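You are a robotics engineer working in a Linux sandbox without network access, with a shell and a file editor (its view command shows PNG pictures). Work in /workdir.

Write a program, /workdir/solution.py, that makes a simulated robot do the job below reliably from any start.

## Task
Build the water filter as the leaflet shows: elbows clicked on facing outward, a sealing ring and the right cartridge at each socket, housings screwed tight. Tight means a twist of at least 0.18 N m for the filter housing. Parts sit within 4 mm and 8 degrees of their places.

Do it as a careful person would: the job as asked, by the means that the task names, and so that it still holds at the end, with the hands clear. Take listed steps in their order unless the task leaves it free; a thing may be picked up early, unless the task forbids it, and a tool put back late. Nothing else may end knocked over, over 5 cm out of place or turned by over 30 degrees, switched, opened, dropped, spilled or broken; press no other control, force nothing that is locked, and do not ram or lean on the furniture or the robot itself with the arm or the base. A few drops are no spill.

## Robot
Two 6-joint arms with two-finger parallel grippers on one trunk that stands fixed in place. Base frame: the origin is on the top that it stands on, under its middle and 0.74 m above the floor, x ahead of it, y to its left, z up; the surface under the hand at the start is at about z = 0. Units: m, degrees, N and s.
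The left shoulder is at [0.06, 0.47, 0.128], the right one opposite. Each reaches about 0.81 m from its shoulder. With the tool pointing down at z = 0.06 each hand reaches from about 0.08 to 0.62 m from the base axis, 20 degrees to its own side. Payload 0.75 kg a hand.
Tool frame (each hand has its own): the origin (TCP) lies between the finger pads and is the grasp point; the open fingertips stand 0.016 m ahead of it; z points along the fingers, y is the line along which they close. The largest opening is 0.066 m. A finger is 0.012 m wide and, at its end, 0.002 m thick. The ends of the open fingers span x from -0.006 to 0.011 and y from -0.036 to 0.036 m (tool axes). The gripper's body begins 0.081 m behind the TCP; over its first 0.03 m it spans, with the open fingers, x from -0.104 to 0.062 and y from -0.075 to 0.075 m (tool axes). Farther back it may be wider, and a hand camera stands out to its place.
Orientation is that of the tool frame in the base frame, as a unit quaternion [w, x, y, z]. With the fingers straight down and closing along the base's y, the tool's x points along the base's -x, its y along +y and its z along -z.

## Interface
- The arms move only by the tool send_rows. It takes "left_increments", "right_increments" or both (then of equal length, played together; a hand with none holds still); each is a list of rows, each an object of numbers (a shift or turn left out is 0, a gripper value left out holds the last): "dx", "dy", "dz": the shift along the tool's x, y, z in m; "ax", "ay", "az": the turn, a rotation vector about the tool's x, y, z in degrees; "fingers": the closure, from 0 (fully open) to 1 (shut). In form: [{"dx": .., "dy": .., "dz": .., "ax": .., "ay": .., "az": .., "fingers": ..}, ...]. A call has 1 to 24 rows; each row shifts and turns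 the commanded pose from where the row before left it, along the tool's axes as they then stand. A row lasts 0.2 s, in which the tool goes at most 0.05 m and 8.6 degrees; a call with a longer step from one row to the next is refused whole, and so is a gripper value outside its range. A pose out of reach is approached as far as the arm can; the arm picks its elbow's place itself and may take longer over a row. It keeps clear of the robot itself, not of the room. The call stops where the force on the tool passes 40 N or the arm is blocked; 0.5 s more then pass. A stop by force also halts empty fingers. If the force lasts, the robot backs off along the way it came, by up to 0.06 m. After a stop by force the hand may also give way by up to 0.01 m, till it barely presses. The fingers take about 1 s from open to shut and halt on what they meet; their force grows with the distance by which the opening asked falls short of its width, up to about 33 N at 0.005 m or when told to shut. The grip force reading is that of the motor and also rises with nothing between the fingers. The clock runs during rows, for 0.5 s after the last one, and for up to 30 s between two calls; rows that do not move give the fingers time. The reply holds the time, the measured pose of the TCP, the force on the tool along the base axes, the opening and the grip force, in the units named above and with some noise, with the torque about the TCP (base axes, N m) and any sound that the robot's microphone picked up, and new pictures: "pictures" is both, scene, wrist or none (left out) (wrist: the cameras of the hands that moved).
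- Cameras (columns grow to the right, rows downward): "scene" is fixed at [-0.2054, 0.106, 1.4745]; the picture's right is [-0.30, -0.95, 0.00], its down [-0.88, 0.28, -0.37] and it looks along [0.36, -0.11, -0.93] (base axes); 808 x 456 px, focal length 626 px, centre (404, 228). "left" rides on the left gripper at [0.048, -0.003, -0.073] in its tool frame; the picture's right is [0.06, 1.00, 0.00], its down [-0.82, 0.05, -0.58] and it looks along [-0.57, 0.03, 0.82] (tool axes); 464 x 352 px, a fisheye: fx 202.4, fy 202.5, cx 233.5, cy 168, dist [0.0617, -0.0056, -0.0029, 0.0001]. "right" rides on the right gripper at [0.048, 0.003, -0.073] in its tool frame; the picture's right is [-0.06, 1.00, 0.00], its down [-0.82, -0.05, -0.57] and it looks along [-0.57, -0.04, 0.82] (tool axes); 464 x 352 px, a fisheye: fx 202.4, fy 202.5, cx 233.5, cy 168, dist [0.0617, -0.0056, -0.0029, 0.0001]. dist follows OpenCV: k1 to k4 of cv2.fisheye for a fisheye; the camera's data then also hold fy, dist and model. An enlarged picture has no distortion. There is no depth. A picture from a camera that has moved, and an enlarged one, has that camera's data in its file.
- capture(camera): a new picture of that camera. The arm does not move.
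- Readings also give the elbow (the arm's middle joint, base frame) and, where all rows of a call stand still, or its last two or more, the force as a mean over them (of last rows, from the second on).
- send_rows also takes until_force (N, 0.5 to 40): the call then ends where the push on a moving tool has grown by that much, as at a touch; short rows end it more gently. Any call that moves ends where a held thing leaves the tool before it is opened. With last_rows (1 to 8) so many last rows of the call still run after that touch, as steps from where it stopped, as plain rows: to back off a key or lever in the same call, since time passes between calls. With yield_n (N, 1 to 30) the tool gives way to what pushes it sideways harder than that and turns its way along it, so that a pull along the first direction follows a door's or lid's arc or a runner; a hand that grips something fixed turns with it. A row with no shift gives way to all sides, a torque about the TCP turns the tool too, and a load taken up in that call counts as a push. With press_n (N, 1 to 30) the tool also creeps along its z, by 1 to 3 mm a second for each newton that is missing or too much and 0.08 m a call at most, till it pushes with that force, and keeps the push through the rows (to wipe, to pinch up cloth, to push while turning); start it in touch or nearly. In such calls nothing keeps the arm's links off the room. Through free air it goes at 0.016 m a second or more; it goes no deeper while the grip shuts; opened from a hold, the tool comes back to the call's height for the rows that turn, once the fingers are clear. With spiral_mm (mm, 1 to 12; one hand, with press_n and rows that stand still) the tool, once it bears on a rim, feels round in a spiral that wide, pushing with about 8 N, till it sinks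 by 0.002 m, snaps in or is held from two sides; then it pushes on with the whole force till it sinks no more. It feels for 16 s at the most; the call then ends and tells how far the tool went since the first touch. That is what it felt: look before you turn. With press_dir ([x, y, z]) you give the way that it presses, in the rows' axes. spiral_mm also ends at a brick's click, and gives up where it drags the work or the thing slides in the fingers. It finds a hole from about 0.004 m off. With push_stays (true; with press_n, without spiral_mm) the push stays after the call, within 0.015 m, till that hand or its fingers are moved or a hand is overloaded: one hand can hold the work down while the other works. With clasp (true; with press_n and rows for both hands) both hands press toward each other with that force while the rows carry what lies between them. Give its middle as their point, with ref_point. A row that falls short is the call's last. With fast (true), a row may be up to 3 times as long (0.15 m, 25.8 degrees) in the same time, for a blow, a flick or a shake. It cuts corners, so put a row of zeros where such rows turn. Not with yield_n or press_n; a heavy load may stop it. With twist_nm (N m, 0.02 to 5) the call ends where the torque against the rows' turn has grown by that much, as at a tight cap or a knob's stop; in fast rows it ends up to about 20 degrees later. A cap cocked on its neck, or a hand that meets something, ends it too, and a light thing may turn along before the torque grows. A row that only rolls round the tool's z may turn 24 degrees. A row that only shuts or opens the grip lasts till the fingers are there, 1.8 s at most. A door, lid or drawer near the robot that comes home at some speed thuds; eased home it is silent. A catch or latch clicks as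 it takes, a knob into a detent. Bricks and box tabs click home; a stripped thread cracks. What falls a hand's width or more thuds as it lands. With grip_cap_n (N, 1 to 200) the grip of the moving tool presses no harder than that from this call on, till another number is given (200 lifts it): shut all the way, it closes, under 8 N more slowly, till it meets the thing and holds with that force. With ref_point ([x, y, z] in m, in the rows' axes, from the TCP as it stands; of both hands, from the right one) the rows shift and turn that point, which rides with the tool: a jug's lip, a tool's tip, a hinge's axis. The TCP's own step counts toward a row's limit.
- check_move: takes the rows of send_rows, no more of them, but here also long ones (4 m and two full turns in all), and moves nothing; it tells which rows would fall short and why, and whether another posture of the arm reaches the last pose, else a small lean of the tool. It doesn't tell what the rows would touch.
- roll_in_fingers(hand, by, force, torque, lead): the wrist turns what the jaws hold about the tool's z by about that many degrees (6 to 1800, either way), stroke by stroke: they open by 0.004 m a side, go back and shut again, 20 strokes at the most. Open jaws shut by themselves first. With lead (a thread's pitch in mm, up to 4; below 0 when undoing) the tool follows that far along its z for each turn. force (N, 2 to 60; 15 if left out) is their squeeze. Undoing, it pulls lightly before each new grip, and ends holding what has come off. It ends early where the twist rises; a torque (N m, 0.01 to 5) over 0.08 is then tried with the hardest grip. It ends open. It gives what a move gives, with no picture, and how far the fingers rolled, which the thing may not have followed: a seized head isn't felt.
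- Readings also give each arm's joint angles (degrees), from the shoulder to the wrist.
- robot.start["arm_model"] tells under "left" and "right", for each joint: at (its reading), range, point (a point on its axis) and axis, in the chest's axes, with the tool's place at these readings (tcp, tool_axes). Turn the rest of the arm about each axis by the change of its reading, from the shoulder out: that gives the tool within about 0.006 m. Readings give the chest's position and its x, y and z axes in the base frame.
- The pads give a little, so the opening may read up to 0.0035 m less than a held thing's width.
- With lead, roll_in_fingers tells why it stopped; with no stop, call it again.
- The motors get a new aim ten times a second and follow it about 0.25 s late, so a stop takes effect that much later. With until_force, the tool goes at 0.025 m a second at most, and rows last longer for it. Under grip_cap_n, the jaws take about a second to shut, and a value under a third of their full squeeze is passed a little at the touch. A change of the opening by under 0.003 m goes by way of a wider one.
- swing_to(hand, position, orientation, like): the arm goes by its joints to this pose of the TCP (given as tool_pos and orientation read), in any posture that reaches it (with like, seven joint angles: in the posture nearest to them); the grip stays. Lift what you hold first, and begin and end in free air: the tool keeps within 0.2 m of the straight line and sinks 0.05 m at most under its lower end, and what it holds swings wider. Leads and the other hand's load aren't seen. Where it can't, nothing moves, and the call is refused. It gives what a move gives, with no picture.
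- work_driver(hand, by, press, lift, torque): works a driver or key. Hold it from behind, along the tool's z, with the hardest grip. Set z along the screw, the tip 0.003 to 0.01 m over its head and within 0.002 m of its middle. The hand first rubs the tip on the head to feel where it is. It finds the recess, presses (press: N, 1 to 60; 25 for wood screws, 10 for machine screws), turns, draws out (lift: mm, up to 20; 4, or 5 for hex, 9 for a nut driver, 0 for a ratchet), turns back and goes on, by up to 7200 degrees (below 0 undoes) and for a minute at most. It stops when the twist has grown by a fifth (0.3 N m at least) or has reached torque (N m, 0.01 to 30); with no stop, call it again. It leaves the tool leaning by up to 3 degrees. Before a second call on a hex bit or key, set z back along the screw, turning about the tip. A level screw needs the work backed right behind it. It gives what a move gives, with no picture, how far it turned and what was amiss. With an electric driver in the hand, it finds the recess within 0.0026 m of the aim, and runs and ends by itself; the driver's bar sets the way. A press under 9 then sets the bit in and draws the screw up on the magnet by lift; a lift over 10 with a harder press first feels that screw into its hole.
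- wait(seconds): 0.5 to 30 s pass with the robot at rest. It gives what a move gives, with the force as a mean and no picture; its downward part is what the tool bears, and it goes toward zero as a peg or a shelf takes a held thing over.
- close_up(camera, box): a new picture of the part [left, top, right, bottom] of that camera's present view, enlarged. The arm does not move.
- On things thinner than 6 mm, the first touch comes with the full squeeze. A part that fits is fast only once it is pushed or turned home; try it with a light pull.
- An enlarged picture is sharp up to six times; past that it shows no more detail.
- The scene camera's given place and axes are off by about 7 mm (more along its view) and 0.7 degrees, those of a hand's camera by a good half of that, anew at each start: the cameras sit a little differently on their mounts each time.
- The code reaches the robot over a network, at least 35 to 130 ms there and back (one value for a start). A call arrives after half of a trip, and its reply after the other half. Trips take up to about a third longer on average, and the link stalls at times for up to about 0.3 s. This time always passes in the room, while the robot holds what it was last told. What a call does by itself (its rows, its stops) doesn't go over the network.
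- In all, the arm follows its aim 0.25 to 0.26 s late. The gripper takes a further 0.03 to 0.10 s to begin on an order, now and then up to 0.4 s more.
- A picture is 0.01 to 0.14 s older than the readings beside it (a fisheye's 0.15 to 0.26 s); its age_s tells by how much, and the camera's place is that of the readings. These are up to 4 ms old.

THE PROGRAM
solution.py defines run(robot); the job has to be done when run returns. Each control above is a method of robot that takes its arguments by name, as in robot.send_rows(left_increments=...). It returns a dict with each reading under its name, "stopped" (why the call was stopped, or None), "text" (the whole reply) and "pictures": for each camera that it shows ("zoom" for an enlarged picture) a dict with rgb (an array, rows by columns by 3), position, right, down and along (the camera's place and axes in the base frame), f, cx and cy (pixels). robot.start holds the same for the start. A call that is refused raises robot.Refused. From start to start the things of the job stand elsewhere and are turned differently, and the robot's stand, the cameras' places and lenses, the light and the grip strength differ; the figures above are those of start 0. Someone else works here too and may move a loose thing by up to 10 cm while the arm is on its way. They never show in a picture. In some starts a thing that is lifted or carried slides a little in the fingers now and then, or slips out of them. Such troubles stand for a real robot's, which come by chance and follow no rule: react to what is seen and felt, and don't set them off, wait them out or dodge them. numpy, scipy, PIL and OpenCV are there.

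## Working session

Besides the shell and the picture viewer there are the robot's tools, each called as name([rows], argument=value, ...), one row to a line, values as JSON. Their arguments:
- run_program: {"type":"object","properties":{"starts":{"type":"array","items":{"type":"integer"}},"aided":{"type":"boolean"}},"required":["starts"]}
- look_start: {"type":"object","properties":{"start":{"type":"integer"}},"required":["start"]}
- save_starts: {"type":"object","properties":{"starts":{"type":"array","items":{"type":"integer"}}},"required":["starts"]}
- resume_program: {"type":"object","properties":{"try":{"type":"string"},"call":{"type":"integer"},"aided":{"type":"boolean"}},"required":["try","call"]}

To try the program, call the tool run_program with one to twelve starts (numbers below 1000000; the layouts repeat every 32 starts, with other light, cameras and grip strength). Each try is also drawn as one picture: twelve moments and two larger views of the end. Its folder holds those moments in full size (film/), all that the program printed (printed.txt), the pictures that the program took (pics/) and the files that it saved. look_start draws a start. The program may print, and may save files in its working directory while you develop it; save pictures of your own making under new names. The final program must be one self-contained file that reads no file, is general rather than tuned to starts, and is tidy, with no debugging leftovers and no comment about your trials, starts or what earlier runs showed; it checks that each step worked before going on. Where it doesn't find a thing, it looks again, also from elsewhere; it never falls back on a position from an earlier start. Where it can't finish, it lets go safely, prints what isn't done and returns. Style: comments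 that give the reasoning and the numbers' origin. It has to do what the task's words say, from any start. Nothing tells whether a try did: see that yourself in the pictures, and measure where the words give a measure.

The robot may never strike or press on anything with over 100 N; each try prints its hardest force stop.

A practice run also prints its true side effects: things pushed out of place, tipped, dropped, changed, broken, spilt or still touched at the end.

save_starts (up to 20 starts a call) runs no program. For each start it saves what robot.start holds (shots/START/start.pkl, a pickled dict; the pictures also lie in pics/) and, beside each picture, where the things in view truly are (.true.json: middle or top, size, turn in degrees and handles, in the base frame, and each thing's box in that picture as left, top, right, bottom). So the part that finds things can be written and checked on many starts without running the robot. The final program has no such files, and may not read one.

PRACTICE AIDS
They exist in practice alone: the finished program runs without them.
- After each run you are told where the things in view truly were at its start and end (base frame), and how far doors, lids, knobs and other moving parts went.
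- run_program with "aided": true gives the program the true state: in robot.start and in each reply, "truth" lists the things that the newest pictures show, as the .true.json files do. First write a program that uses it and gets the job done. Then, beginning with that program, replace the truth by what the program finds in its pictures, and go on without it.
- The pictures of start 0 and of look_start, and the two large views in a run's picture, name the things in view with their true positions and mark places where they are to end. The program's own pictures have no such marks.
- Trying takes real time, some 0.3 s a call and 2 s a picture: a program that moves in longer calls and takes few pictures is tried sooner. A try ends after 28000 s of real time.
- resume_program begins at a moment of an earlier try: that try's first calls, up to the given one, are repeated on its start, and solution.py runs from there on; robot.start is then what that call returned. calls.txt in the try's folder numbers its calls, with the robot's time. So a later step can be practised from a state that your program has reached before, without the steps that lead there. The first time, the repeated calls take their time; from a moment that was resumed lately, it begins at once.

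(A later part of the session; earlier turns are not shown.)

View /workdir/tmp/a.png

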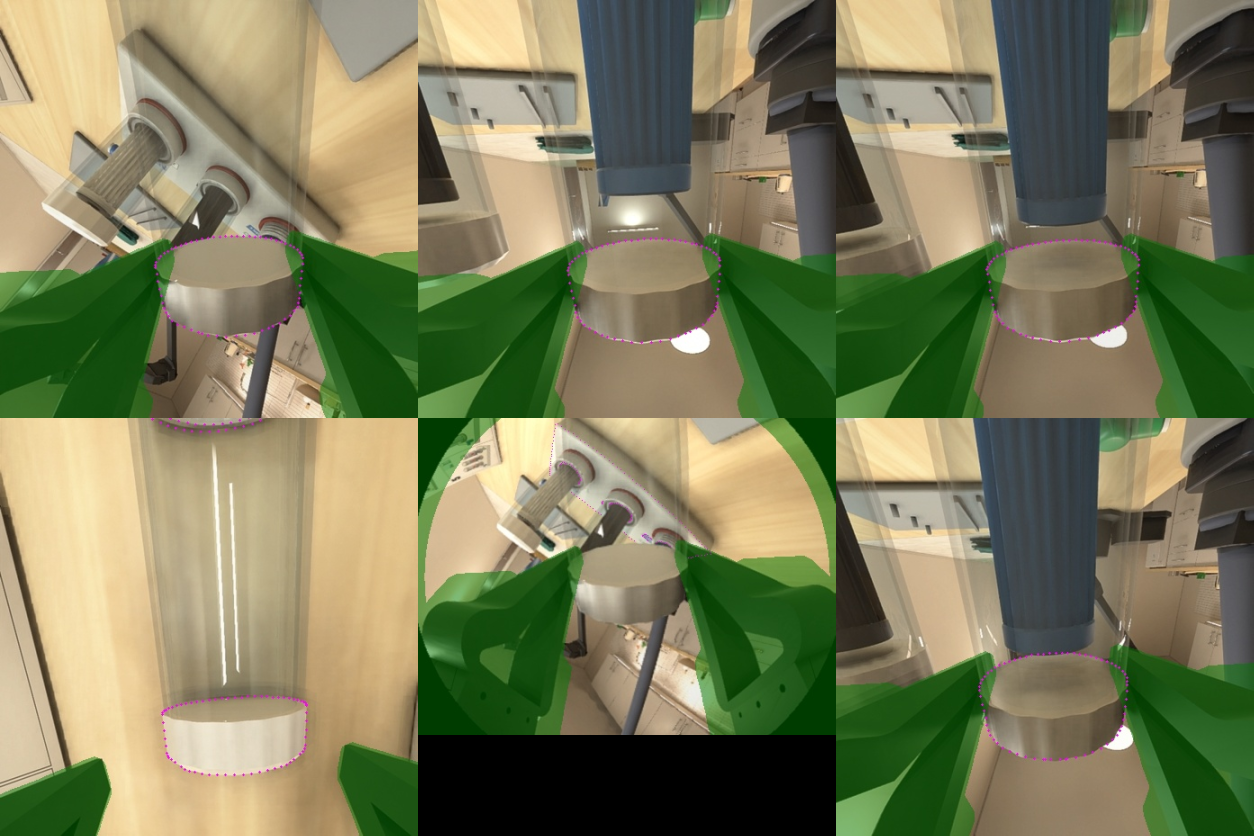

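```bash
cd /workdir/src; wc -l *; cat 85_fit.py
```

```text
    18 00_head.py
   114 10_geometry.py
   305 20_vision.py
   412 30_shapes.py
   409 40_arm.py
   189 50_room.py
   200 60_find.py
   268 70_bench.py
   177 75_plan.py
   243 80_handle.py
   243 85_fit.py
   140 90_job.py
  2718 total
# ---------------------------------------------------------------------------
# Fitting parts to the base, and screwing the housings tight.
# ---------------------------------------------------------------------------

# A housing sinks two turns of its 4 mm thread. The task asks for 0.18 N m; friction adds up to
# 0.14 N m to the wrist's reading, and from about 0.6 N m on the loose base turns along.
PITCH, THREAD, TIGHT = 0.004, 0.008, 0.37
# Where the fingers hold it for turning: the middle of its cap.
CAP = 0.114 * Z


class Fitting(Handling):
    def find_base(self, arm):
        """The base's pose as the hand sees it now, or None. It may have been nudged."""
        bench, picture = self.bench, arm.picture()
        for shift, degrees in ((0.0005, 0.2), (0.005, 3)):
            base = bench.sight(arm, arm.view(picture), bench.base, shift, degrees)
            if base is not None:
                return base
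        return None

    def base_from_here(self, arm):
        """The base's pose as seen from here, which cancels the calibration's error, or else as it is known."""
        base = self.find_base(arm) if self.bench.base_in_sight(arm, [arm.tool])[0] > 1 else None
        return self.bench.base.pose if base is None else base

    def seek_base(self, arm, near):
        """Makes sure of the base from higher up, in a posture as like the given tool pose as may be."""
        bench, middle = self.bench, self.bench.base.pose[:3, 3]
        views = bench.viewpoints(arm, middle, (0.3, 0.36), (0, 15, 30, 45), (-25, 0, 25), range(-90, 91, 45))
        poses = np.array([shifted(near, 0.06 * Z), *views])
        poses = poses[bench.space(arm).clearance_at(poses) > 0.01]
        unlike = np.linalg.norm(arm.joints_for(poses) - arm.joints_for(near), axis=1)
        unlike += 500 * ramp(-bench.base_in_sight(arm, poses), -1.5, -1)
        for tool in poses[np.argsort(unlike)[:12:3]]:
            if bench.visit(arm, tool) and self.find_base(arm) is not None:
                return
        raise Trouble("the base is not where it was")

    def hover(self, arm, seat):
        """Brings the held part over its seat, anew if it slid on the way. Gives the seat as turned to suit the hand."""
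        bench, part = self.bench, arm.holding
        for go in [self.seek_base] + 3 * [bench.travel]:
            goal = self.planner.best_pose(arm, [bench.base.pose @ seat], part.clears + HEADROOM - part.drop)
            seat, in_hand = inv(bench.base.pose) @ goal, arm.in_hand
            self.aim = goal @ inv(in_hand)
            go(arm, shifted(self.aim, (part.clears + HEADROOM) * Z))
            if not self.see_held(arm):
                raise Trouble(f"the {part.name} was not seen in the hand")
            if go == bench.travel and is_near(arm.in_hand, in_hand, 0.004, 5):
                break
        return seat

    def has_entered(self, arm, goal):
        """Heights are good to 2.5 mm, and to less under load: a part that bears on something has to be well down."""
        self.see_held(arm)
        entry = arm.holding.entry
        return entry - (arm.load - goal)[2, 3] > max(0.0025, 0.4 * entry * arm.bears)

    def click(self, arm, count):
        """Presses the gripped elbow down, harder and harder, until so many are latched; whether they are."""
        for more in (0, 4, 8):
            if self.bench.link.clicks < count:
                arm.press(Elbow.push + more, 10)
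        return self.bench.link.clicks >= count

    def goes_home(self, arm, goal):
        """Takes the held part from just over its guide all the way down; whether it went."""
        part, clicks = arm.holding, self.bench.link.clicks
        self.lower(arm, goal, part.entry - 0.005, 0.003)
        if not self.has_entered(arm, goal):
            if not part.push:
                return False
            arm.press(max(part.push, 8), 4, spiral_mm=3)
            if self.bench.link.clicks == clicks and not self.has_entered(arm, goal):
                return False
        if part.kind == "elbow":
            return self.click(arm, clicks + 1)
        # The guide has centred it by now, better than any picture could.
        self.lower(arm, shifted(goal, (arm.load - goal)[:3, 3] * [1, 1, 0]), part.drop + 0.001, 0.005)
        if part.push:
            arm.press(part.push, 5)
        return True

    def insert(self, arm, seat):
        """Puts the held part onto its stem, socket or spigot. Gives the seat as turned to suit the hand."""
        part = arm.holding
        seat = self.hover(arm, seat)
        base, arm.retreat = self.base_from_here(arm), arm.tool
        # The guides take up about 2 mm. If it catches on the rim, the aim is tried that far to each side.
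        for aside in np.vstack([np.zeros(3), circle(0.002, n=6)]):
            if not self.lower(arm, base @ seat, part.entry + 0.007, 0.012):
                raise Trouble(f"something is in the way of the {part.name}")
            base = self.base_from_here(arm)
            self.see_held(arm)
            goal = shifted(base @ seat, aside)
            arm.settle(shifted(goal, (part.entry + 0.003) * Z) @ inv(arm.in_hand), arm.in_hand[:3, 3], 0.0006, 6)
            if self.goes_home(arm, goal):
                self.let_go(arm)
                return seat
        raise Trouble(f"the {part.name} does not go onto its place")

    def three_looks(self, part, arm):
        """Yields the arm that has just left a part, if there is one, and then arms at other sides of it."""
        return itertools.islice(itertools.chain([arm] if arm else [], self.lookouts(part)), 3)

    def is_seated(self, part, seat, arm=None):
        """Whether a round part is seen to sit in its place."""
        part.pose = self.bench.base.pose @ seat
        for arm in self.three_looks(part, arm):
            part.pose = goal = self.base_from_here(arm) @ seat
            if self.see(arm, part, 0.003):
                miss = (part.pose - goal)[:3, 3]
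                # The task allows 4 mm and 8 degrees. A part can only be this low where its guide centres it.
                if np.hypot(*miss[:2]) < 0.006 and miss[2] < 0.0035 and part.tilt < 6:
                    return True
        return False

    # -- Screwing.

    def stroke(self, housing):
        """The arm, the grip on the cap and the degrees of the longest clockwise stroke with the least lean.

        The far socket may be out of reach of an upright hand. A leaning one goes round the housing's axis."""
        bench, azimuths, options = self.bench, np.arange(360, -360, -10), []
        for arm, lean in itertools.product(bench.arms, (0, 7, -7, 14, -14, 21, -21)):
            tools = np.array([pose(apply(housing.pose, CAP), leaning(azimuth, lean)) for azimuth in azimuths])
            q, space = arm.joints_for(tools), Space(arm, bench.blocks([housing]), OPEN)
            gaps = np.minimum(space.clearance(q), space.clearance_at(backed(tools, STAND_OFF)))
            # A nearly straight arm is too stiff along itself to give way to the housing.
            good = (gaps > 0.004) & (q[:, 2] > 32)
            good[1:] &= np.abs(np.diff(q, axis=0)).max(1) < 25
            for first in range(36):
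                count = np.cumprod(good[first:first + 19]).sum()
                if count > 6:
                    merit = count - 0.6 * abs(lean) - np.abs(q[first:first + count, 5]).max() / 100 + q[first, 2] / 100
                    options.append((merit, arm, inv(housing.pose) @ tools[first], 10 * (count - 1)))
        if not options:
            raise Trouble("no hand can turn the housing")
        return max(options, key=lambda option: option[0])[1:]

    def twist(self, arm):
        """The torque against a clockwise turn. Only the last joint bears it, and that has little friction."""
        return -arm.reading("moment") @ arm.read_pose[:3, 2]

    def tighten(self, arm, cap):
        """Turns on in small steps, each of which adds 0.15 N m at the thread's end; whether the housing is tight."""
        twists = [self.twist(arm)]
        while len(twists) < 5 or (twists[-1] > 0.15 and len(twists) < 16):
            # A twist that is high and stays so has the base turning along.
            if twists[-1] > TIGHT or sum(twist > TIGHT - 0.08 for twist in twists) > 3:
                return True
            arm.glide(turned(arm.tool, cap, -1.5))
            twists.append(self.twist(arm))
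        return False

    def turn_on(self, arm, cap, degrees):
        """Makes a stroke, to its end or until the housing is tight; whether it is."""
        # Aiming a little deeper than the thread leads keeps the hand from lifting the base.
        path = arm.joints_for([shifted(turned(arm.tool, cap, -yaw), -(0.0015 + PITCH * yaw / 360) * Z)
                               for yaw in range(10, degrees + 1, 10)])
        while len(path):
            stopped = arm.follow(path, 0.08, twist_nm=0.15)
            if stopped and "torque" not in stopped:
                raise Trouble(f"the {arm.side} hand met something")
            if (stopped or self.twist(arm) > 0.15) and self.tighten(arm, cap):
                return True
            # It was the joints' friction that stopped it.
            path = path[np.abs(path - arm.joints).max(1).argmin() + 1:] if stopped else []
        return False

    def screw(self, housing):
        """Turns a housing that rests on its thread until it is tight. Gives the arm that did it."""
        housing.pose = upright = self.bench.base.pose @ housing.seat
        arm, grip_pose, degrees = self.stroke(housing)
        sinking = PITCH * degrees / 360
        # The loose base slides by a few millimetres under a stroke, so each begins with a new look.
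        for _ in range(int(1.5 * THREAD / sinking) + 1):
            self.reach(arm, housing, grip_pose)
            self.squeeze(arm, housing, grip_pose)
            self.bench.base.loosen(0.003, 1)
            # Closing has drawn the cap to the middle between the fingers.
            cap = apply(arm.tool, apply(inv(arm.tool) @ housing.pose, CAP) * [1, 0, 1])
            is_tight = self.turn_on(arm, cap, degrees)
            self.withdraw(arm, OPEN)
            if is_tight:
                return arm
            housing.pose = pose(cap - CAP - sinking * Z, upright[:3, :3])
        raise Trouble("the housing does not get tight")

    # -- Aiming the spouts.

    def spout_miss(self, arm, elbow):
        """By how many degrees a clicked elbow has to turn to face outward, or None if it does not show."""
        goal = self.base_from_here(arm) @ elbow.seat
        view, loose = self.close_view(arm, elbow, goal, 0.02), spread(0.002, (1, 1, 10))
        # The least turn that fits well is taken.
        for yaw in sorted(range(-180, 180, 20), key=abs):
            found = fit_near(view, elbow.outline, goal @ pose(axes=rz(yaw)), loose)
            if found.support > 0.85 and found.count > 40:
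                elbow.pose = found.pose
                return heading((inv(found.pose) @ goal)[:3, 0])
        return None

    def swivel(self, elbow, degrees):
        """Eases an elbow off its latch, turns it on its stem and clicks it on again. Gives the arm that did it."""
        grips, stem = usable(elbow, elbow.grips()), elbow.pose[:3, 3]
        merits = sum(self.planner.table(elbow, turned(elbow.pose, stem, yaw), grips, 0) for yaw in (0, degrees))
        if merits.max() == -np.inf:
            raise Trouble(f"no hand can turn the {elbow.name}")
        k, _, g = np.unravel_index(merits.argmax(), merits.shape)
        arm = self.bench.arms[k]
        self.reach(arm, elbow, grips[g])
        self.squeeze(arm, elbow, grips[g])
        # The latch holds it against turning. All three pulls together leave it on half of its stem.
        clicks = self.bench.link.clicks
        for _ in range(3):
            if self.bench.link.clicks == clicks:
                arm.glide(shifted(arm.tool, 0.0025 * Z), 0.04)
        arm.glide(turned(arm.tool, elbow.pose[:3, 3], degrees), 0.04)
        self.click(arm, self.elbows_on)
        self.withdraw(arm, elbow.opening)
        return arm

    @property
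    def elbows_on(self):
        return sum(elbow.seat is not None for elbow in self.bench.elbows)

    def face_outward(self, elbow, arm=None):
        """Looks at a fitted elbow, and sets it right if it may be loose or turned too far.

        The task allows 8 degrees, and a look is good to 3."""
        may_be_loose = self.bench.link.clicks < self.elbows_on
        for _ in range(4):
            elbow.pose, misses = self.bench.base.pose @ elbow.seat, []
            for arm in self.three_looks(elbow, arm):
                misses += [miss for miss in [self.spout_miss(arm, elbow)] if miss is not None]
                if misses and abs(np.median(misses)) < 5 and not may_be_loose:
                    return
            if not misses:
                raise Trouble(f"the {elbow.name} was not seen on its stem")
            arm, may_be_loose = self.swivel(elbow, np.median(misses)), False
        raise Trouble(f"the {elbow.name} does not face outward")
```

```bash
cd /workdir/src; cat 80_handle.py
```

```text
# ---------------------------------------------------------------------------
# Looking closely at parts, picking them up and putting them down.
# ---------------------------------------------------------------------------


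class Handling:
    def __init__(self, bench):
        self.bench, self.planner = bench, Planner(bench)
        # The tool pose of the latest taking or putting.
        self.aim = np.eye(4)

    # -- Looking.

    def close_view(self, arm, part, T, margin):
        return arm.look_closely(apply(T, part.skin()), margin).behind(self.bench.screens([part]))

    def see(self, arm, part, shift, leeway=0.0):
        """Fits a resting part anew, within about shift of where it was; whether it is there."""
        view = self.close_view(arm, part, part.pose, 0.006 + 2 * shift)
        loose = spread_about(part.pose, spread((shift, shift, 0.003), (2, 2, 4)), pose(part.middle))
        found = fit_near(view, part.outline, part.pose, part.unspun(loose))
        if found.support > part.seen:
            part.pose = found.pose
        return found.support > part.seen - leeway

    def see_held(self, arm):
        """Fits the held part's pose in the hand; whether it was found."""
        part, tool, load = arm.holding, arm.tool, arm.load
        # The fingers fix it across their faces, but it may slide along them, swing, and roll between them.
        slips = [tool @ pose(axes=ry(swing)) @ arm.in_hand for swing in (0, -15, 15, -30, 30, -50, 50)]
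        slips += [load @ pose(slide * Z) for slide in (-0.012, 0.012)]
        # If the wider search finds it where it was, a poorer fit will do.
        for margin, starts, leeway in ((0.01, slips[:1], 0), (0.04, slips, 0.15)):
            view, fits = self.close_view(arm, part, load, margin), []
            for T in starts:
                loose = spread_about(T, spread((0.004, 0.001, 0.004), (1.5, 6, 2)), tool) + spread(0, (0, 0, 8))
                fits.append(fit_near(view, part.outline, T, part.unspun(loose)))
            # A pose that would hide much of the outline fits all too easily.
            for each in fits:
                each.support = min(each.support, each.count / max(0.7 * fits[0].visible, 1))
            found = best_first(fits)[0]
            if found.support > part.seen - leeway * is_near(found.pose, load, 0.003, 5):
                arm.in_hand = inv(tool) @ found.pose
                return True
        return False

    def lookouts(self, part):
        """Takes a hand to one side of a part after another, each unlike those before, and yields its arm."""
        bench, seen_from = self.bench, []
        for arm in sorted(bench.arms, key=lambda arm: np.linalg.norm(part.middle - arm.shoulder)):
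            near = 0.13 + 0.6 * part.height
            poses = bench.viewpoints(arm, part.middle, (near, near + 0.05, near + 0.11), (-15, 0, 15, 30, 45),
                                     range(-90, 91, 30), (0, 90, -90))
            eyes = (poses @ arm.nominal_mount)[:, :3, 3] - part.middle
            lines = part.middle + np.linspace(0.1, 1, 30)[:, None, None] * eyes
            open_view = np.min([block.distance(lines).min(0) for block in bench.screens([part])], 0) > 0.005
            merit = np.where(open_view, -2 * np.linalg.norm(eyes, axis=1), -np.inf)
            while np.isfinite(merit).any():
                unlike = np.min([np.linalg.norm(unit(eyes) - side, axis=1) for side in seen_from] or [0], 0)
                k = np.argmax(merit + unlike)
                merit[k] = -np.inf
                bench.rest(bench.other(arm))
                if bench.visit(arm, poses[k]):
                    seen_from.append(unit(eyes[k]))
                    yield arm

    def inspect(self, part):
        """Settles which way round a part lies, where the wide pictures leave that in doubt."""
        if not part.is_in_doubt:
            return
        views = [self.close_view(arm, part, part.pose, 0.022) for arm in itertools.islice(self.lookouts(part), 3)]
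        if not views:
            raise Trouble(f"the {part.name} cannot be looked at")
        found = orientation(views, part)
        if found.support < part.seen:
            raise Trouble(f"the {part.name} is not where it was")
        part.pose = shifted(found.pose, part.middle - apply(found.pose, part.centroid))

    def check_surroundings(self, arm, target, tool):
        """From well back, sees exactly where a part and the tall things round it stand."""
        bench = self.bench
        bench.rest(bench.other(arm))
        poses = np.array([backed(tool, back) for back in (0.16, 0.13, 0.1)])
        poses = poses[bench.space(arm).clearance_at(poses) > 0.01]
        if not len(poses) or not bench.visit(arm, poses[0]):
            return
        view = bench.look_by_landmark(arm, target.middle)
        for part, _ in bench.placed():
            may_topple = part.height > 0.05 and np.linalg.norm(part.middle - target.middle) < 0.25
            if part.seat is None and (part is target or may_topple):
                T = part.grounded()
                loose = spread_about(T, spread((0.004, 0.004, 0.0005), (0.5, 0.5, 2)), pose(part.middle))
                found = fit_near(view.behind(bench.screens([part])), part.outline, T, part.unspun(loose))
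                if found.visible > 0.6 * len(part.outline(apply(inv(T), view.eye)).arrays()[0]):
                    if found.support < 0.7 * part.least_support:
                        raise Trouble(f"the {part.name} has been moved")
                    if found.support > 0.75:
                        part.pose = found.pose

    def choose_move(self, part, seat):
        """The next move toward the seat, as planned after a look from where the hand will come."""
        move = self.planner.plan(part, seat)
        if move.arm is not None:
            before = part.pose = part.grounded()
            self.check_surroundings(move.arm, part, move.rest @ move.grip)
            if gap(before, part.pose)[0] > 0.001:
                move = self.planner.plan(part, seat)
        if move.arm is None:
            raise Trouble(f"no way was found to bring the {part.name} to its place")
        return move

    # -- Taking and leaving.

    def move_in(self, arm, tool):
        """Goes straight to a pose close to things, and does not push on if something is in the way."""
        # Heights are known to a few millimetres only, so the fingertips may meet the table that much sooner.
        above = shifted(tool, 0.004 * Z)
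        is_stopped = arm.glide(above, 0.05) or gap(arm.tool, above)[0] > 0.012
        if not is_stopped:
            arm.settle(tool)
        if is_stopped or gap(arm.tool, tool)[0] > 0.007:
            raise Trouble(f"the {arm.side} hand met something")

    def lower(self, arm, goal, height, step):
        """Takes the held part to a height over its goal in steps, each of which corrects the last.

        Tells whether it got there rather than coming to bear on something."""
        above = arm.load[2, 3] - goal[2, 3]
        for _ in range(int(abs(above - height) / step) + 5):
            level = max(height, above - step)
            arm.glide(shifted(goal, level * Z) @ inv(arm.in_hand), 0.04)
            above = arm.load[2, 3] - goal[2, 3]
            if abs(above - height) < 0.0015 or (above - level > step / 4 and arm.bears):
                break
        return above < height + 0.004

    def reach(self, arm, part, grip_pose):
        """Brings the open fingers round a part, looking at it twice on the way in."""
        bench = self.bench
        bench.rest(bench.other(arm))
        arm.set_opening(part.opening)
        self.aim = part.pose @ grip_pose
        bench.travel(arm, backed(self.aim, STAND_OFF))
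        arm.retreat = arm.tool
        # The second look, or any at a fitted part, only has to show that it is still there.
        for shift, is_known, back in ((0.005, part.seat is not None, 0.025), (0.002, True, 0)):
            if not self.see(arm, part, shift, 0.15 * is_known):
                raise Trouble(f"the {part.name} is not where it was")
            self.move_in(arm, backed(part.pose @ grip_pose, back))

    def squeeze(self, arm, part, grip_pose):
        arm.set_opening(0)
        # The pads give by up to 3.5 mm, and a housing's tube is as much thinner than its collar.
        if not -0.009 < arm.width - np.ptp(part.gripped(grip_pose) @ grip_pose[:3, 1]) < 0.004:
            raise Trouble(f"the fingers closed to {arm.width:.3f} m on the {part.name}")

    def pick(self, part, move):
        """Takes a part up; whether it is fit to be carried. One that has slid in the fingers is put back."""
        arm, part.pose = move.arm, move.rest
        self.reach(arm, part, move.grip)
        tool = arm.tool
        self.squeeze(arm, part, move.grip)
        in_hand = inv(tool) @ part.pose
        # Closing draws the part to the middle between the fingers.
        across = apply(in_hand, part.gripped(move.grip))[:, 1]
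        in_hand = shifted(in_hand, -Y * (across.min() + across.max()) / 2)
        arm.holding, arm.in_hand, arm.retreat = part, in_hand, shifted(tool, move.lift * Z)
        arm.glide(arm.retreat, 0.06)
        if not self.see_held(arm):
            arm.glide(tool, 0.04)
            self.let_go(arm)
            raise Trouble(f"the {part.name} was not seen in the hand")
        arm.retreat = None
        # A sound grip is within 3 mm of where the pictures put it.
        has_slid = gap(inv(in_hand), inv(arm.in_hand))[0] > 0.007
        if has_slid:
            self.set_down(arm, [part.pose])
        return not has_slid

    def withdraw(self, arm, opening):
        """Opens the fingers and draws them straight back."""
        arm.set_opening(opening)
        start, arm.retreat = arm.tool, None
        for back in (0.02, STAND_OFF):
            arm.glide(backed(start, back), 0.06)

    def let_go(self, arm):
        part = arm.holding
        part.pose = arm.load
        arm.holding = None
        self.withdraw(arm, part.opening)

    def set_down(self, arm, stages):
        """Stands or lays the held part on the table, in whichever of these poses suits the hand best."""
        part = arm.holding
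        for height in (LIFT, 0.015):
            goal = self.planner.best_pose(arm, stages, LIFT)
            self.aim = goal @ inv(arm.in_hand)
            self.bench.travel(arm, shifted(self.aim, height * Z))
            self.see_held(arm)
            stages = [goal]
        arm.retreat = arm.tool
        self.lower(arm, goal, part.drop + 0.002, 0.004)
        arm.press(2, 6)
        self.let_go(arm)
        part.pose = shifted(goal, (part.pose - goal)[:3, 3] * [1, 1, 0])
        if not self.see(arm, part, 0.005):
            raise Trouble(f"the {part.name} did not stay as it was set down")

    def make_room(self, part):
        """Stands those loose parts elsewhere that keep the hand from this one."""
        for _ in range(4):
            blocker = self.planner.blocker(part)
            if blocker is None:
                return
            self.inspect(blocker)
            move = self.choose_move(blocker, None)
            if self.pick(blocker, move):
                self.set_down(move.arm, [move.stage])

    def lay_down(self, arm):
        """The last resort: lowers the held part as it hangs until it touches, over a free spot if it gets to one."""
        part = arm.holding
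        for spot in self.planner.free_spots(part, part.height / 2 + 0.035, 6):
            if self.bench.visit(arm, shifted(arm.tool, spot + 0.12 * Z - apply(arm.load, part.centroid))):
                break
        lowest = apply(arm.load, part.skin())[:, 2].min()
        arm.glide(shifted(arm.tool, -lowest * Z), 0.04, until_force=6)
        self.let_go(arm)

    def free_hand(self, arm):
        """After a mishap: draws the hand back, and puts down what it holds."""
        if arm.holding is None:
            arm.set_opening(OPEN if arm.retreat is None else arm.width + 0.014)
        if arm.retreat is not None:
            retreat, arm.retreat = arm.retreat, None
            arm.glide(retreat, 0.05)
        if arm.holding is not None:
            with contextlib.suppress(Trouble):
                self.set_down(arm, self.planner.stages(arm.holding, False) + self.planner.stages(arm.holding, True))
        if arm.holding is not None:
            self.lay_down(arm)
        arm.set_opening(OPEN)
```

```bash
cd /workdir/src; cat 40_arm.py
```

```text
# ---------------------------------------------------------------------------
# The arms: kinematics, the error of their readings, and moving them.
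# ---------------------------------------------------------------------------

SIDES = ("left", "right")
# Link sizes and joint ranges are those of robot.start["arm_model"]. The six moving
# joints are counted the same way in both arms: the left arm reads three of them negated.
UPPER_ARM, FOREARM, HAND = np.array([0.06, 0.0, 0.3]), 0.3, 0.2
JOINT_SIGNS = {"left": np.array([-1, 1, 1, -1, 1, -1]), "right": np.ones(6)}
JOINT_AXES = (2, 1, 1, 2, 1, 2)
# Kept inside the ranges by what the readings may be off, and clear of the two
# singular postures: the straight elbow (11 degrees) and the straight wrist (0).
LOWEST = np.array([-120.0, -80, 23, -140, 14, -168])
HIGHEST = np.array([120.0, 66, 165, 140, 121, 168])
# A joint sticks until its aim is ahead of it by these degrees, and these more for each N m
# that it bears: nine tenths of what small steps to and fro measure, so as not to overshoot.
STICTION, STICTION_BY_LOAD = np.array([0.16, 0.22, 0.28, 0.14, 0.21, 0.12]), np.array([0, 0.08, 0, 0, 0, 0])


class Trouble(Exception):
    """A step did not work out."""


class NoWay(Trouble):
    """An arm did not get where it was sent."""


def spins(axis, degrees):
    c, s = np.cos(np.radians(degrees)), np.sin(np.radians(degrees))
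    R = np.zeros(np.shape(degrees) + (3, 3))
    i, j = (axis + 1) % 3, (axis + 2) % 3
    R[..., axis, axis], R[..., i, i], R[..., j, j], R[..., j, i], R[..., i, j] = 1, c, c, s, -s
    return R


def links(q, shoulder):
    """Elbow, wrist, tool pose and joint axes for joint angles (..., 6)."""
    R, frames = np.eye(3), []
    for k, axis in enumerate(JOINT_AXES):
        R = R @ spins(axis, q[..., k])
        frames.append(R)
    elbow = shoulder + frames[1] @ UPPER_ARM
    wrist = elbow + FOREARM * frames[2][..., 2]
    tool = np.zeros(q.shape[:-1] + (4, 4))
    tool[..., :3, :3], tool[..., :3, 3], tool[..., 3, 3] = R, wrist + HAND * R[..., 2], 1
    return elbow, wrist, tool, np.stack([F[..., axis] for F, axis in zip(frames, JOINT_AXES)], -2)


def joints_for(tool, shoulder):
    """Joint angles, elbow up and wrist bent down, for tool poses (..., 4, 4)."""
    R = tool[..., :3, :3]
    wrist = tool[..., :3, 3] - HAND * R[..., 2] - shoulder
    out = np.hypot(wrist[..., 0], wrist[..., 1])
    upper, crank = np.linalg.norm(UPPER_ARM), math.atan2(UPPER_ARM[0], UPPER_ARM[2])
    cosine = (out ** 2 + wrist[..., 2] ** 2 - upper ** 2 - FOREARM ** 2) / (2 * upper * FOREARM)
    bend = np.arccos(np.clip(cosine, -1, 1))
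    lean = np.arctan2(out, wrist[..., 2]) - np.arctan2(FOREARM * np.sin(bend), upper + FOREARM * np.cos(bend))
    first = np.degrees([np.arctan2(wrist[..., 1], wrist[..., 0]), lean - crank, bend + crank])
    M = np.swapaxes(spins(2, first[0]) @ spins(1, first[1] + first[2]), -1, -2) @ R
    last = np.degrees([np.arctan2(M[..., 1, 2], M[..., 0, 2]), np.arccos(np.clip(M[..., 2, 2], -1, 1)),
                       np.arctan2(M[..., 2, 1], -M[..., 2, 0])])
    return np.moveaxis(np.concatenate([first, last]), 0, -1)


def in_range(q):
    return np.all((q >= LOWEST) & (q <= HIGHEST), -1)


def quaternion_pose(position, wxyz):
    return pose(position, Rotation.from_quat(np.roll(wxyz, -1)).as_matrix())


class Arm:
    """One arm. Its poses are the true ones, as far as the calibration knows them."""

    # The readings' error: each joint's offset (degrees), each joint's sag (degrees for
    # each N m of weight it bears), the camera's place on its mount (m, rad) and a shift
    # of the whole arm (m). These are their standard deviations before any picture.
    OFFSET, SAG, MOUNT, SHIFT = slice(0, 6), slice(6, 12), slice(12, 18), slice(18, 21)
    ERROR_SPREAD = np.r_[1, 1, 1.5, 2.5, 2.5, 4, 0.01, 0.15, 0.4, 1, 1, 1, [0.004] * 3, [0.006] * 3, [0.0015] * 3]

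    def __init__(self, link, side):
        self.link, self.side = link, side
        start = link.reply
        self.shoulder = np.add(start["chest position"], start["arm_model"][side]["point"][1])
        self.lens = View(start["pictures"][side])
        self.nominal_mount = inv(self.read_pose) @ self.lens.read_pose
        self.calibration = None
        self.heading = np.zeros(6)
        self.holding = self.in_hand = None
        # While the hand is close to things: the free pose to which it can go straight back.
        self.retreat = None

    def frozen(self):
        """The arm as it reads now. Its poses still gain from what the calibration learns later."""
        arm = copy.copy(self)
        arm.link = copy.copy(self.link)
        return arm

    @property
    def error(self):
        return self.calibration.state[self.calibration.span[self.side]]

    def reading(self, name):
        return np.array(self.link.reply[f"{self.side}_{name}"])

    @property
    def read_pose(self):
        return quaternion_pose(self.reading("tool_pos"), self.reading("orientation"))

    @property
    def read_joints(self):
        return np.delete(self.reading("joint angles"), 2) * JOINT_SIGNS[self.side]

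    @property
    def width(self):
        return float(self.reading("grip_width"))

    @property
    def bears(self):
        """Whether the hand or its load rests on something. In free air the upward force reads under 4 N."""
        return self.reading("contact_force")[2] > 6

    @property
    def load(self):
        """The held part's pose."""
        return self.tool @ self.in_hand

    def weight_on(self, q):
        """The torque of gravity on each joint. Rough masses do, since the sag's size is fitted."""
        elbow, wrist, tool, axes = links(q, self.shoulder)
        masses = ((0.8, 1, (self.shoulder + elbow) / 2), (0.7, 2, (elbow + wrist) / 2),
                  (0.8, 5, apply(tool, [-0.01, 0, -0.11])))
        pivots = np.array([self.shoulder, self.shoulder, elbow, wrist, wrist, wrist])
        return sum((np.arange(6) <= last) * (np.cross(at - pivots, -9.81 * mass * Z) * axes).sum(1)
                   for mass, last, at in masses)

    def joint_error(self, q, error):
        return error[self.OFFSET] + error[self.SAG] * self.weight_on(q)

    def tool_under(self, error):
        q = self.read_joints
        read, true = links(np.array([q, q + self.joint_error(q, error)]), self.shoulder)[2]
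        return shifted(true @ inv(read) @ self.read_pose, error[self.SHIFT])

    def mount_under(self, error):
        return nudge(self.nominal_mount, error[self.MOUNT])

    @property
    def tool(self):
        return self.tool_under(self.error)

    @property
    def camera(self):
        return self.tool @ self.mount_under(self.error)

    @property
    def origin(self):
        return self.shoulder + self.error[self.SHIFT]

    def joints_for(self, tool):
        return joints_for(np.asarray(tool), self.origin)

    @property
    def joints(self):
        """The true joint angles now."""
        q = self.read_joints
        q = q + self.joint_error(q, self.error)
        finer = self.joints_for(self.tool)
        return finer if np.abs(finer - q).max() < 3 else q

    def send(self, rows, **options):
        reply = self.link.call("send_rows", **{f"{self.side}_increments": rows}, **options)
        if reply["stopped"]:
            # A stop sets the aim to where the arm is, so that no joint is led any more.
            self.heading = np.zeros(6)
        # No part is as thin as this between the fingers.
        if self.holding is not None and self.width < 0.008:
            lost, self.holding = self.holding, None
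            raise Trouble(f"the {lost.name} has slipped out of the fingers")
        return reply

    def rows_along(self, path, boldness):
        """Rows that take the tool through these joint angles, leading each joint by a share of its stiction."""
        aims, turned_at = [], self.joints
        for q in [turned_at, *path]:
            moves = np.abs(q - turned_at) > 0.08
            self.heading = np.where(moves, np.sign(q - turned_at), self.heading)
            turned_at = np.where(moves, q, turned_at)
            lead = boldness * self.heading * (STICTION + STICTION_BY_LOAD * np.abs(self.weight_on(q)))
            aims.append(q + lead - self.joint_error(q, self.error))
        tools, rows = links(np.array(aims), self.shoulder)[2], []
        for a, b in zip(tools, tools[1:]):
            step = difference(a, b)
            parts = int(max(np.linalg.norm(step[:3]) / 0.049, np.linalg.norm(step[3:]) / 0.148)) + 1
            for k in range(parts):
                shift = Rotation.from_rotvec(-step[3:] * k / parts).apply(step[:3]) / parts
                values = np.r_[shift, np.degrees(step[3:]) / parts]
                rows.append(dict(zip(("dx", "dy", "dz", "ax", "ay", "az"), values.tolist())))
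        return rows

    def paced(self, corners, speed):
        """Joint angles, one set for each row, along straight joint paths with a gentle start and end."""
        corners = np.vstack([self.joints, corners])
        fine = np.vstack([corners[:1]] + [np.linspace(a, b, 2 + int(np.abs(b - a).max()))[1:]
                                          for a, b in zip(corners, corners[1:])])
        tools = links(fine, self.origin)[2]
        way = np.linalg.norm(np.diff(tools[:, :3, 3], axis=0), axis=1)
        swing = np.linalg.norm(np.diff(tools[:, :3, :3], axis=0), axis=(1, 2)) / math.sqrt(2)
        # A row lasts 0.2 s. A turn counts as the way of a point 0.3 m out, so that at
        # the top speed of 0.2 m/s it stays under the 8.6 degrees that a row may have.
        cost = np.r_[0, np.cumsum(np.maximum(way, 0.3 * swing) / (0.2 * speed) + 1e-9)]
        n = int(cost[-1] + min(2, 3 * cost[-1])) + 1
        pace = np.minimum(1, np.minimum(np.arange(1, n + 1), np.arange(n, 0, -1)) / 3)
        at = np.cumsum(pace) / pace.sum() * cost[-1]
        return np.array([np.interp(at, cost, column) for column in fine.T]).T

    def follow(self, corners, speed=0.2, boldness=1.0, **options):
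        """Moves through the joint angles; tells why the robot stopped short, if it did."""
        rows = self.rows_along(self.paced(corners, speed), boldness) + [{}]
        for first in range(0, len(rows), 24):
            stopped = self.send(rows[first:first + 24], **options)["stopped"]
            if stopped:
                return stopped
        return None

    def line_to(self, tool):
        """Joint angles along the straight line to a tool pose."""
        start = self.tool
        step = difference(start, tool)
        n = 1 + int(max(np.linalg.norm(step[:3]) / 0.005, np.linalg.norm(step[3:]) / 0.05))
        path = np.vstack([self.joints, self.joints_for([nudge(start, step * k / n) for k in range(1, n + 1)])])
        path = np.unwrap(path, period=360, axis=0)
        if np.abs(np.diff(path, axis=0)).max() > 25:
            raise NoWay("the arm cannot go straight there")
        return path[1:]

    def glide(self, tool, speed=0.1, **options):
        return self.follow(self.line_to(tool), speed, **options)

    def settle(self, tool, point=(0, 0, 0), across=0.0012, tries=5):
        """Corrects until a point of the tool is where it would be in that pose, or just above what it bears on."""
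        boldness, last_miss = 1.0, np.zeros(3)
        for _ in range(tries):
            miss = apply(self.tool, point) - apply(tool, point)
            # Where the last correction left more than half of the miss on the other side, the lead was too much.
            if miss @ last_miss < -0.5 * last_miss @ last_miss:
                boldness *= 0.6
            last_miss = miss
            if self.bears and miss[2] > -0.001:
                tool = shifted(tool, (miss[2] + 0.001) * Z)
            elif np.hypot(*miss[:2]) < across and abs(miss[2]) < 0.0015 and gap(self.tool, tool)[1] < 1:
                return
            self.glide(tool, boldness=boldness)

    def press(self, newtons, rows, **options):
        """Pushes straight down for so many rows."""
        down = -self.read_pose[2, :3]
        self.send([{}] * rows, press_n=newtons, press_dir=down.tolist(), **options)

    def set_opening(self, width, force=200):
        self.send([{"fingers": float(np.clip(1 - width / OPEN, 0, 1))}, {}], grip_cap_n=force)

    def view(self, picture):
        return self.masked(View(picture, self.camera))

    def masked(self, view):
        return view.without([apply(self.tool, solid) for solid in gripper_solids(self.width)], int(view.focal[0] / 80))

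    def picture(self):
        return self.link.ask("capture", camera=self.side)["pictures"][self.side]

    def look(self):
        return self.view(self.picture())

    def look_closely(self, points, margin):
        """An enlarged picture that takes in the points and a margin (m) round them."""
        wide = self.lens.at(self.camera)
        pixels = np.clip(wide.pixels(points), 0, wide.size)
        border = margin * wide.focal[0] / np.linalg.norm(points - wide.eye, axis=1).min()
        low = np.clip(pixels.min(0) - border, 0, wide.size - 24)
        high = np.clip(pixels.max(0) + border, low + 24, wide.size)
        reply = self.link.ask("close_up", camera=self.side, box=np.r_[low, high].astype(int).tolist())
        return self.view(reply["pictures"]["zoom"])


class Link:
    """The robot and its newest readings."""

    def __init__(self, robot):
        self.robot, self.reply = robot, robot.start
        # How many elbows are latched: each is heard to snap as it takes, and to pop if it comes off again.
        self.clicks = 0

    def ask(self, name, **arguments):
        try:
            return getattr(self.robot, name)(**arguments)
        except self.robot.Refused as refusal:
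            raise Trouble(f"the robot refused {name}: {refusal}") from refusal

    def call(self, name, **arguments):
        reply = self.ask(name, **arguments)
        self.reply = {**self.reply, **reply}
        sounds = " ".join(re.findall("heard:.*", reply["text"]))
        self.clicks += sounds.count("snap") - sounds.count("pop")
        return reply


class Landmark:
    """A big thing that stands flat on the table. Its x, y and heading belong to the calibration's state."""

    def __init__(self, calibration, first, outline):
        self.calibration, self.span, self.outline = calibration, slice(first, first + 3), outline
        self.found = False

    def pose_under(self, state):
        x, y, yaw = state[self.span]
        return pose((x, y, 0), rz(yaw))

    @property
    def pose(self):
        return self.pose_under(self.calibration.state)

    def loosen(self, shift, degrees):
        self.calibration.covariance[self.span, self.span] += np.diag([shift, shift, degrees]) ** 2

    def guess(self, T, shift, degrees):
        """Forgets where it was."""
        self.calibration.state[self.span] = T[0, 3], T[1, 3], heading(T[:3, 0])
        self.calibration.covariance[self.span] = self.calibration.covariance[:, self.span] = 0
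        self.loosen(shift, degrees)


class Calibration:
    """A Kalman filter for the errors of both arms and the places of the base and the two boards."""

    # What the error model leaves over, at the tool.
    UNEXPLAINED = spread(0.0008, 0.25)
    # Fewer points of a landmark's outline than this might be any straight edge.
    LEAST_POINTS = 50

    def __init__(self, arms):
        n = len(Arm.ERROR_SPREAD)
        self.state = np.zeros(9 + 2 * n)
        self.covariance = np.diag(np.r_[np.ones(9), Arm.ERROR_SPREAD, Arm.ERROR_SPREAD] ** 2)
        self.base = Landmark(self, 0, base_outline)
        self.boards = [Landmark(self, first, board_outline) for first in (3, 6)]
        self.span = {arm.side: slice(9 + k * n, 9 + (k + 1) * n) for k, arm in enumerate(arms)}
        for arm in arms:
            arm.calibration = self

    def slopes(self, predict):
        here, steps = predict(self.state), 1e-4 * np.eye(len(self.state))
        return np.array([difference(here, predict(self.state + step)) for step in steps]).T / 1e-4

    def learn(self, predict, seen, noise):
        """Takes in one pose that a camera saw; refuses it if it lies over five deviations off."""
        slopes, miss = self.slopes(predict), difference(predict(self.state), seen)
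        weight = np.linalg.inv(slopes @ self.covariance @ slopes.T + noise)
        if miss @ weight @ miss > 45:
            return False
        gain = self.covariance @ slopes.T @ weight
        self.state = self.state + gain @ miss
        self.covariance = self.covariance - gain @ slopes @ self.covariance
        self.covariance = (self.covariance + self.covariance.T) / 2
        return True

    def in_camera(self, arm, landmark):
        """The landmark's pose in the arm's camera, as a function of the state."""
        cameras = {}

        def predict(state):
            error = state[self.span[arm.side]]
            if error.tobytes() not in cameras:
                cameras[error.tobytes()] = inv(arm.tool_under(error) @ arm.mount_under(error))
            return cameras[error.tobytes()] @ landmark.pose_under(state)
        return predict

    def sight(self, arm, view, landmark):
        """The landmark's pose as this view shows it, or None. The filter learns from it."""
        predict, expected = self.in_camera(arm, landmark), landmark.pose
        slopes, unexplained = self.slopes(predict), spread_about(expected, self.UNEXPLAINED, arm.tool)
        covariance = slopes @ self.covariance @ slopes.T + unexplained
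        loose = 4 * covariance + spread(0.002, 0.5)
        for start in (expected, None):
            start = search(view, landmark.outline, expected, loose) if start is None else start
            found = fit([view], landmark.outline, start, 4 * loose, expected)
            if found.support > 0.8 and found.count > self.LEAST_POINTS:
                local = fit([view], landmark.outline, found.pose, covariance, expected, reaches=(2, 2))
                noise = np.linalg.inv(found.information + np.eye(6)) + unexplained
                if self.learn(predict, inv(view.pose) @ found.pose, noise):
                    # The same pose relative to the camera, whose own pose has just been corrected.
                    return arm.camera @ inv(view.pose) @ local.pose
        return None

    def learn_mount(self, arm, picture):
        """Finds the camera's place on the hand from the open, empty fingers in its picture."""
        def tool_in_camera(state):
            return inv(arm.mount_under(state[self.span[arm.side]]))

        view, outline = View(picture, arm.camera), fingers_outline(arm.width)
        # Only the step from the nearly black fingers counts, not steps among lighter things.
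        view.log = np.minimum(view.log, np.float32(math.log(120)))
        loose = spread_about(arm.tool, spread(0.004, 0.4), view.pose)
        found = fit([view], outline, search(view, outline, arm.tool, loose), 4 * loose, arm.tool)
        if found.support < 0.9:
            return False
        noise = np.linalg.inv(found.information + np.eye(6)) + spread(0.0002, 0.1)
        return self.learn(tool_in_camera, inv(view.pose) @ found.pose, noise)
```

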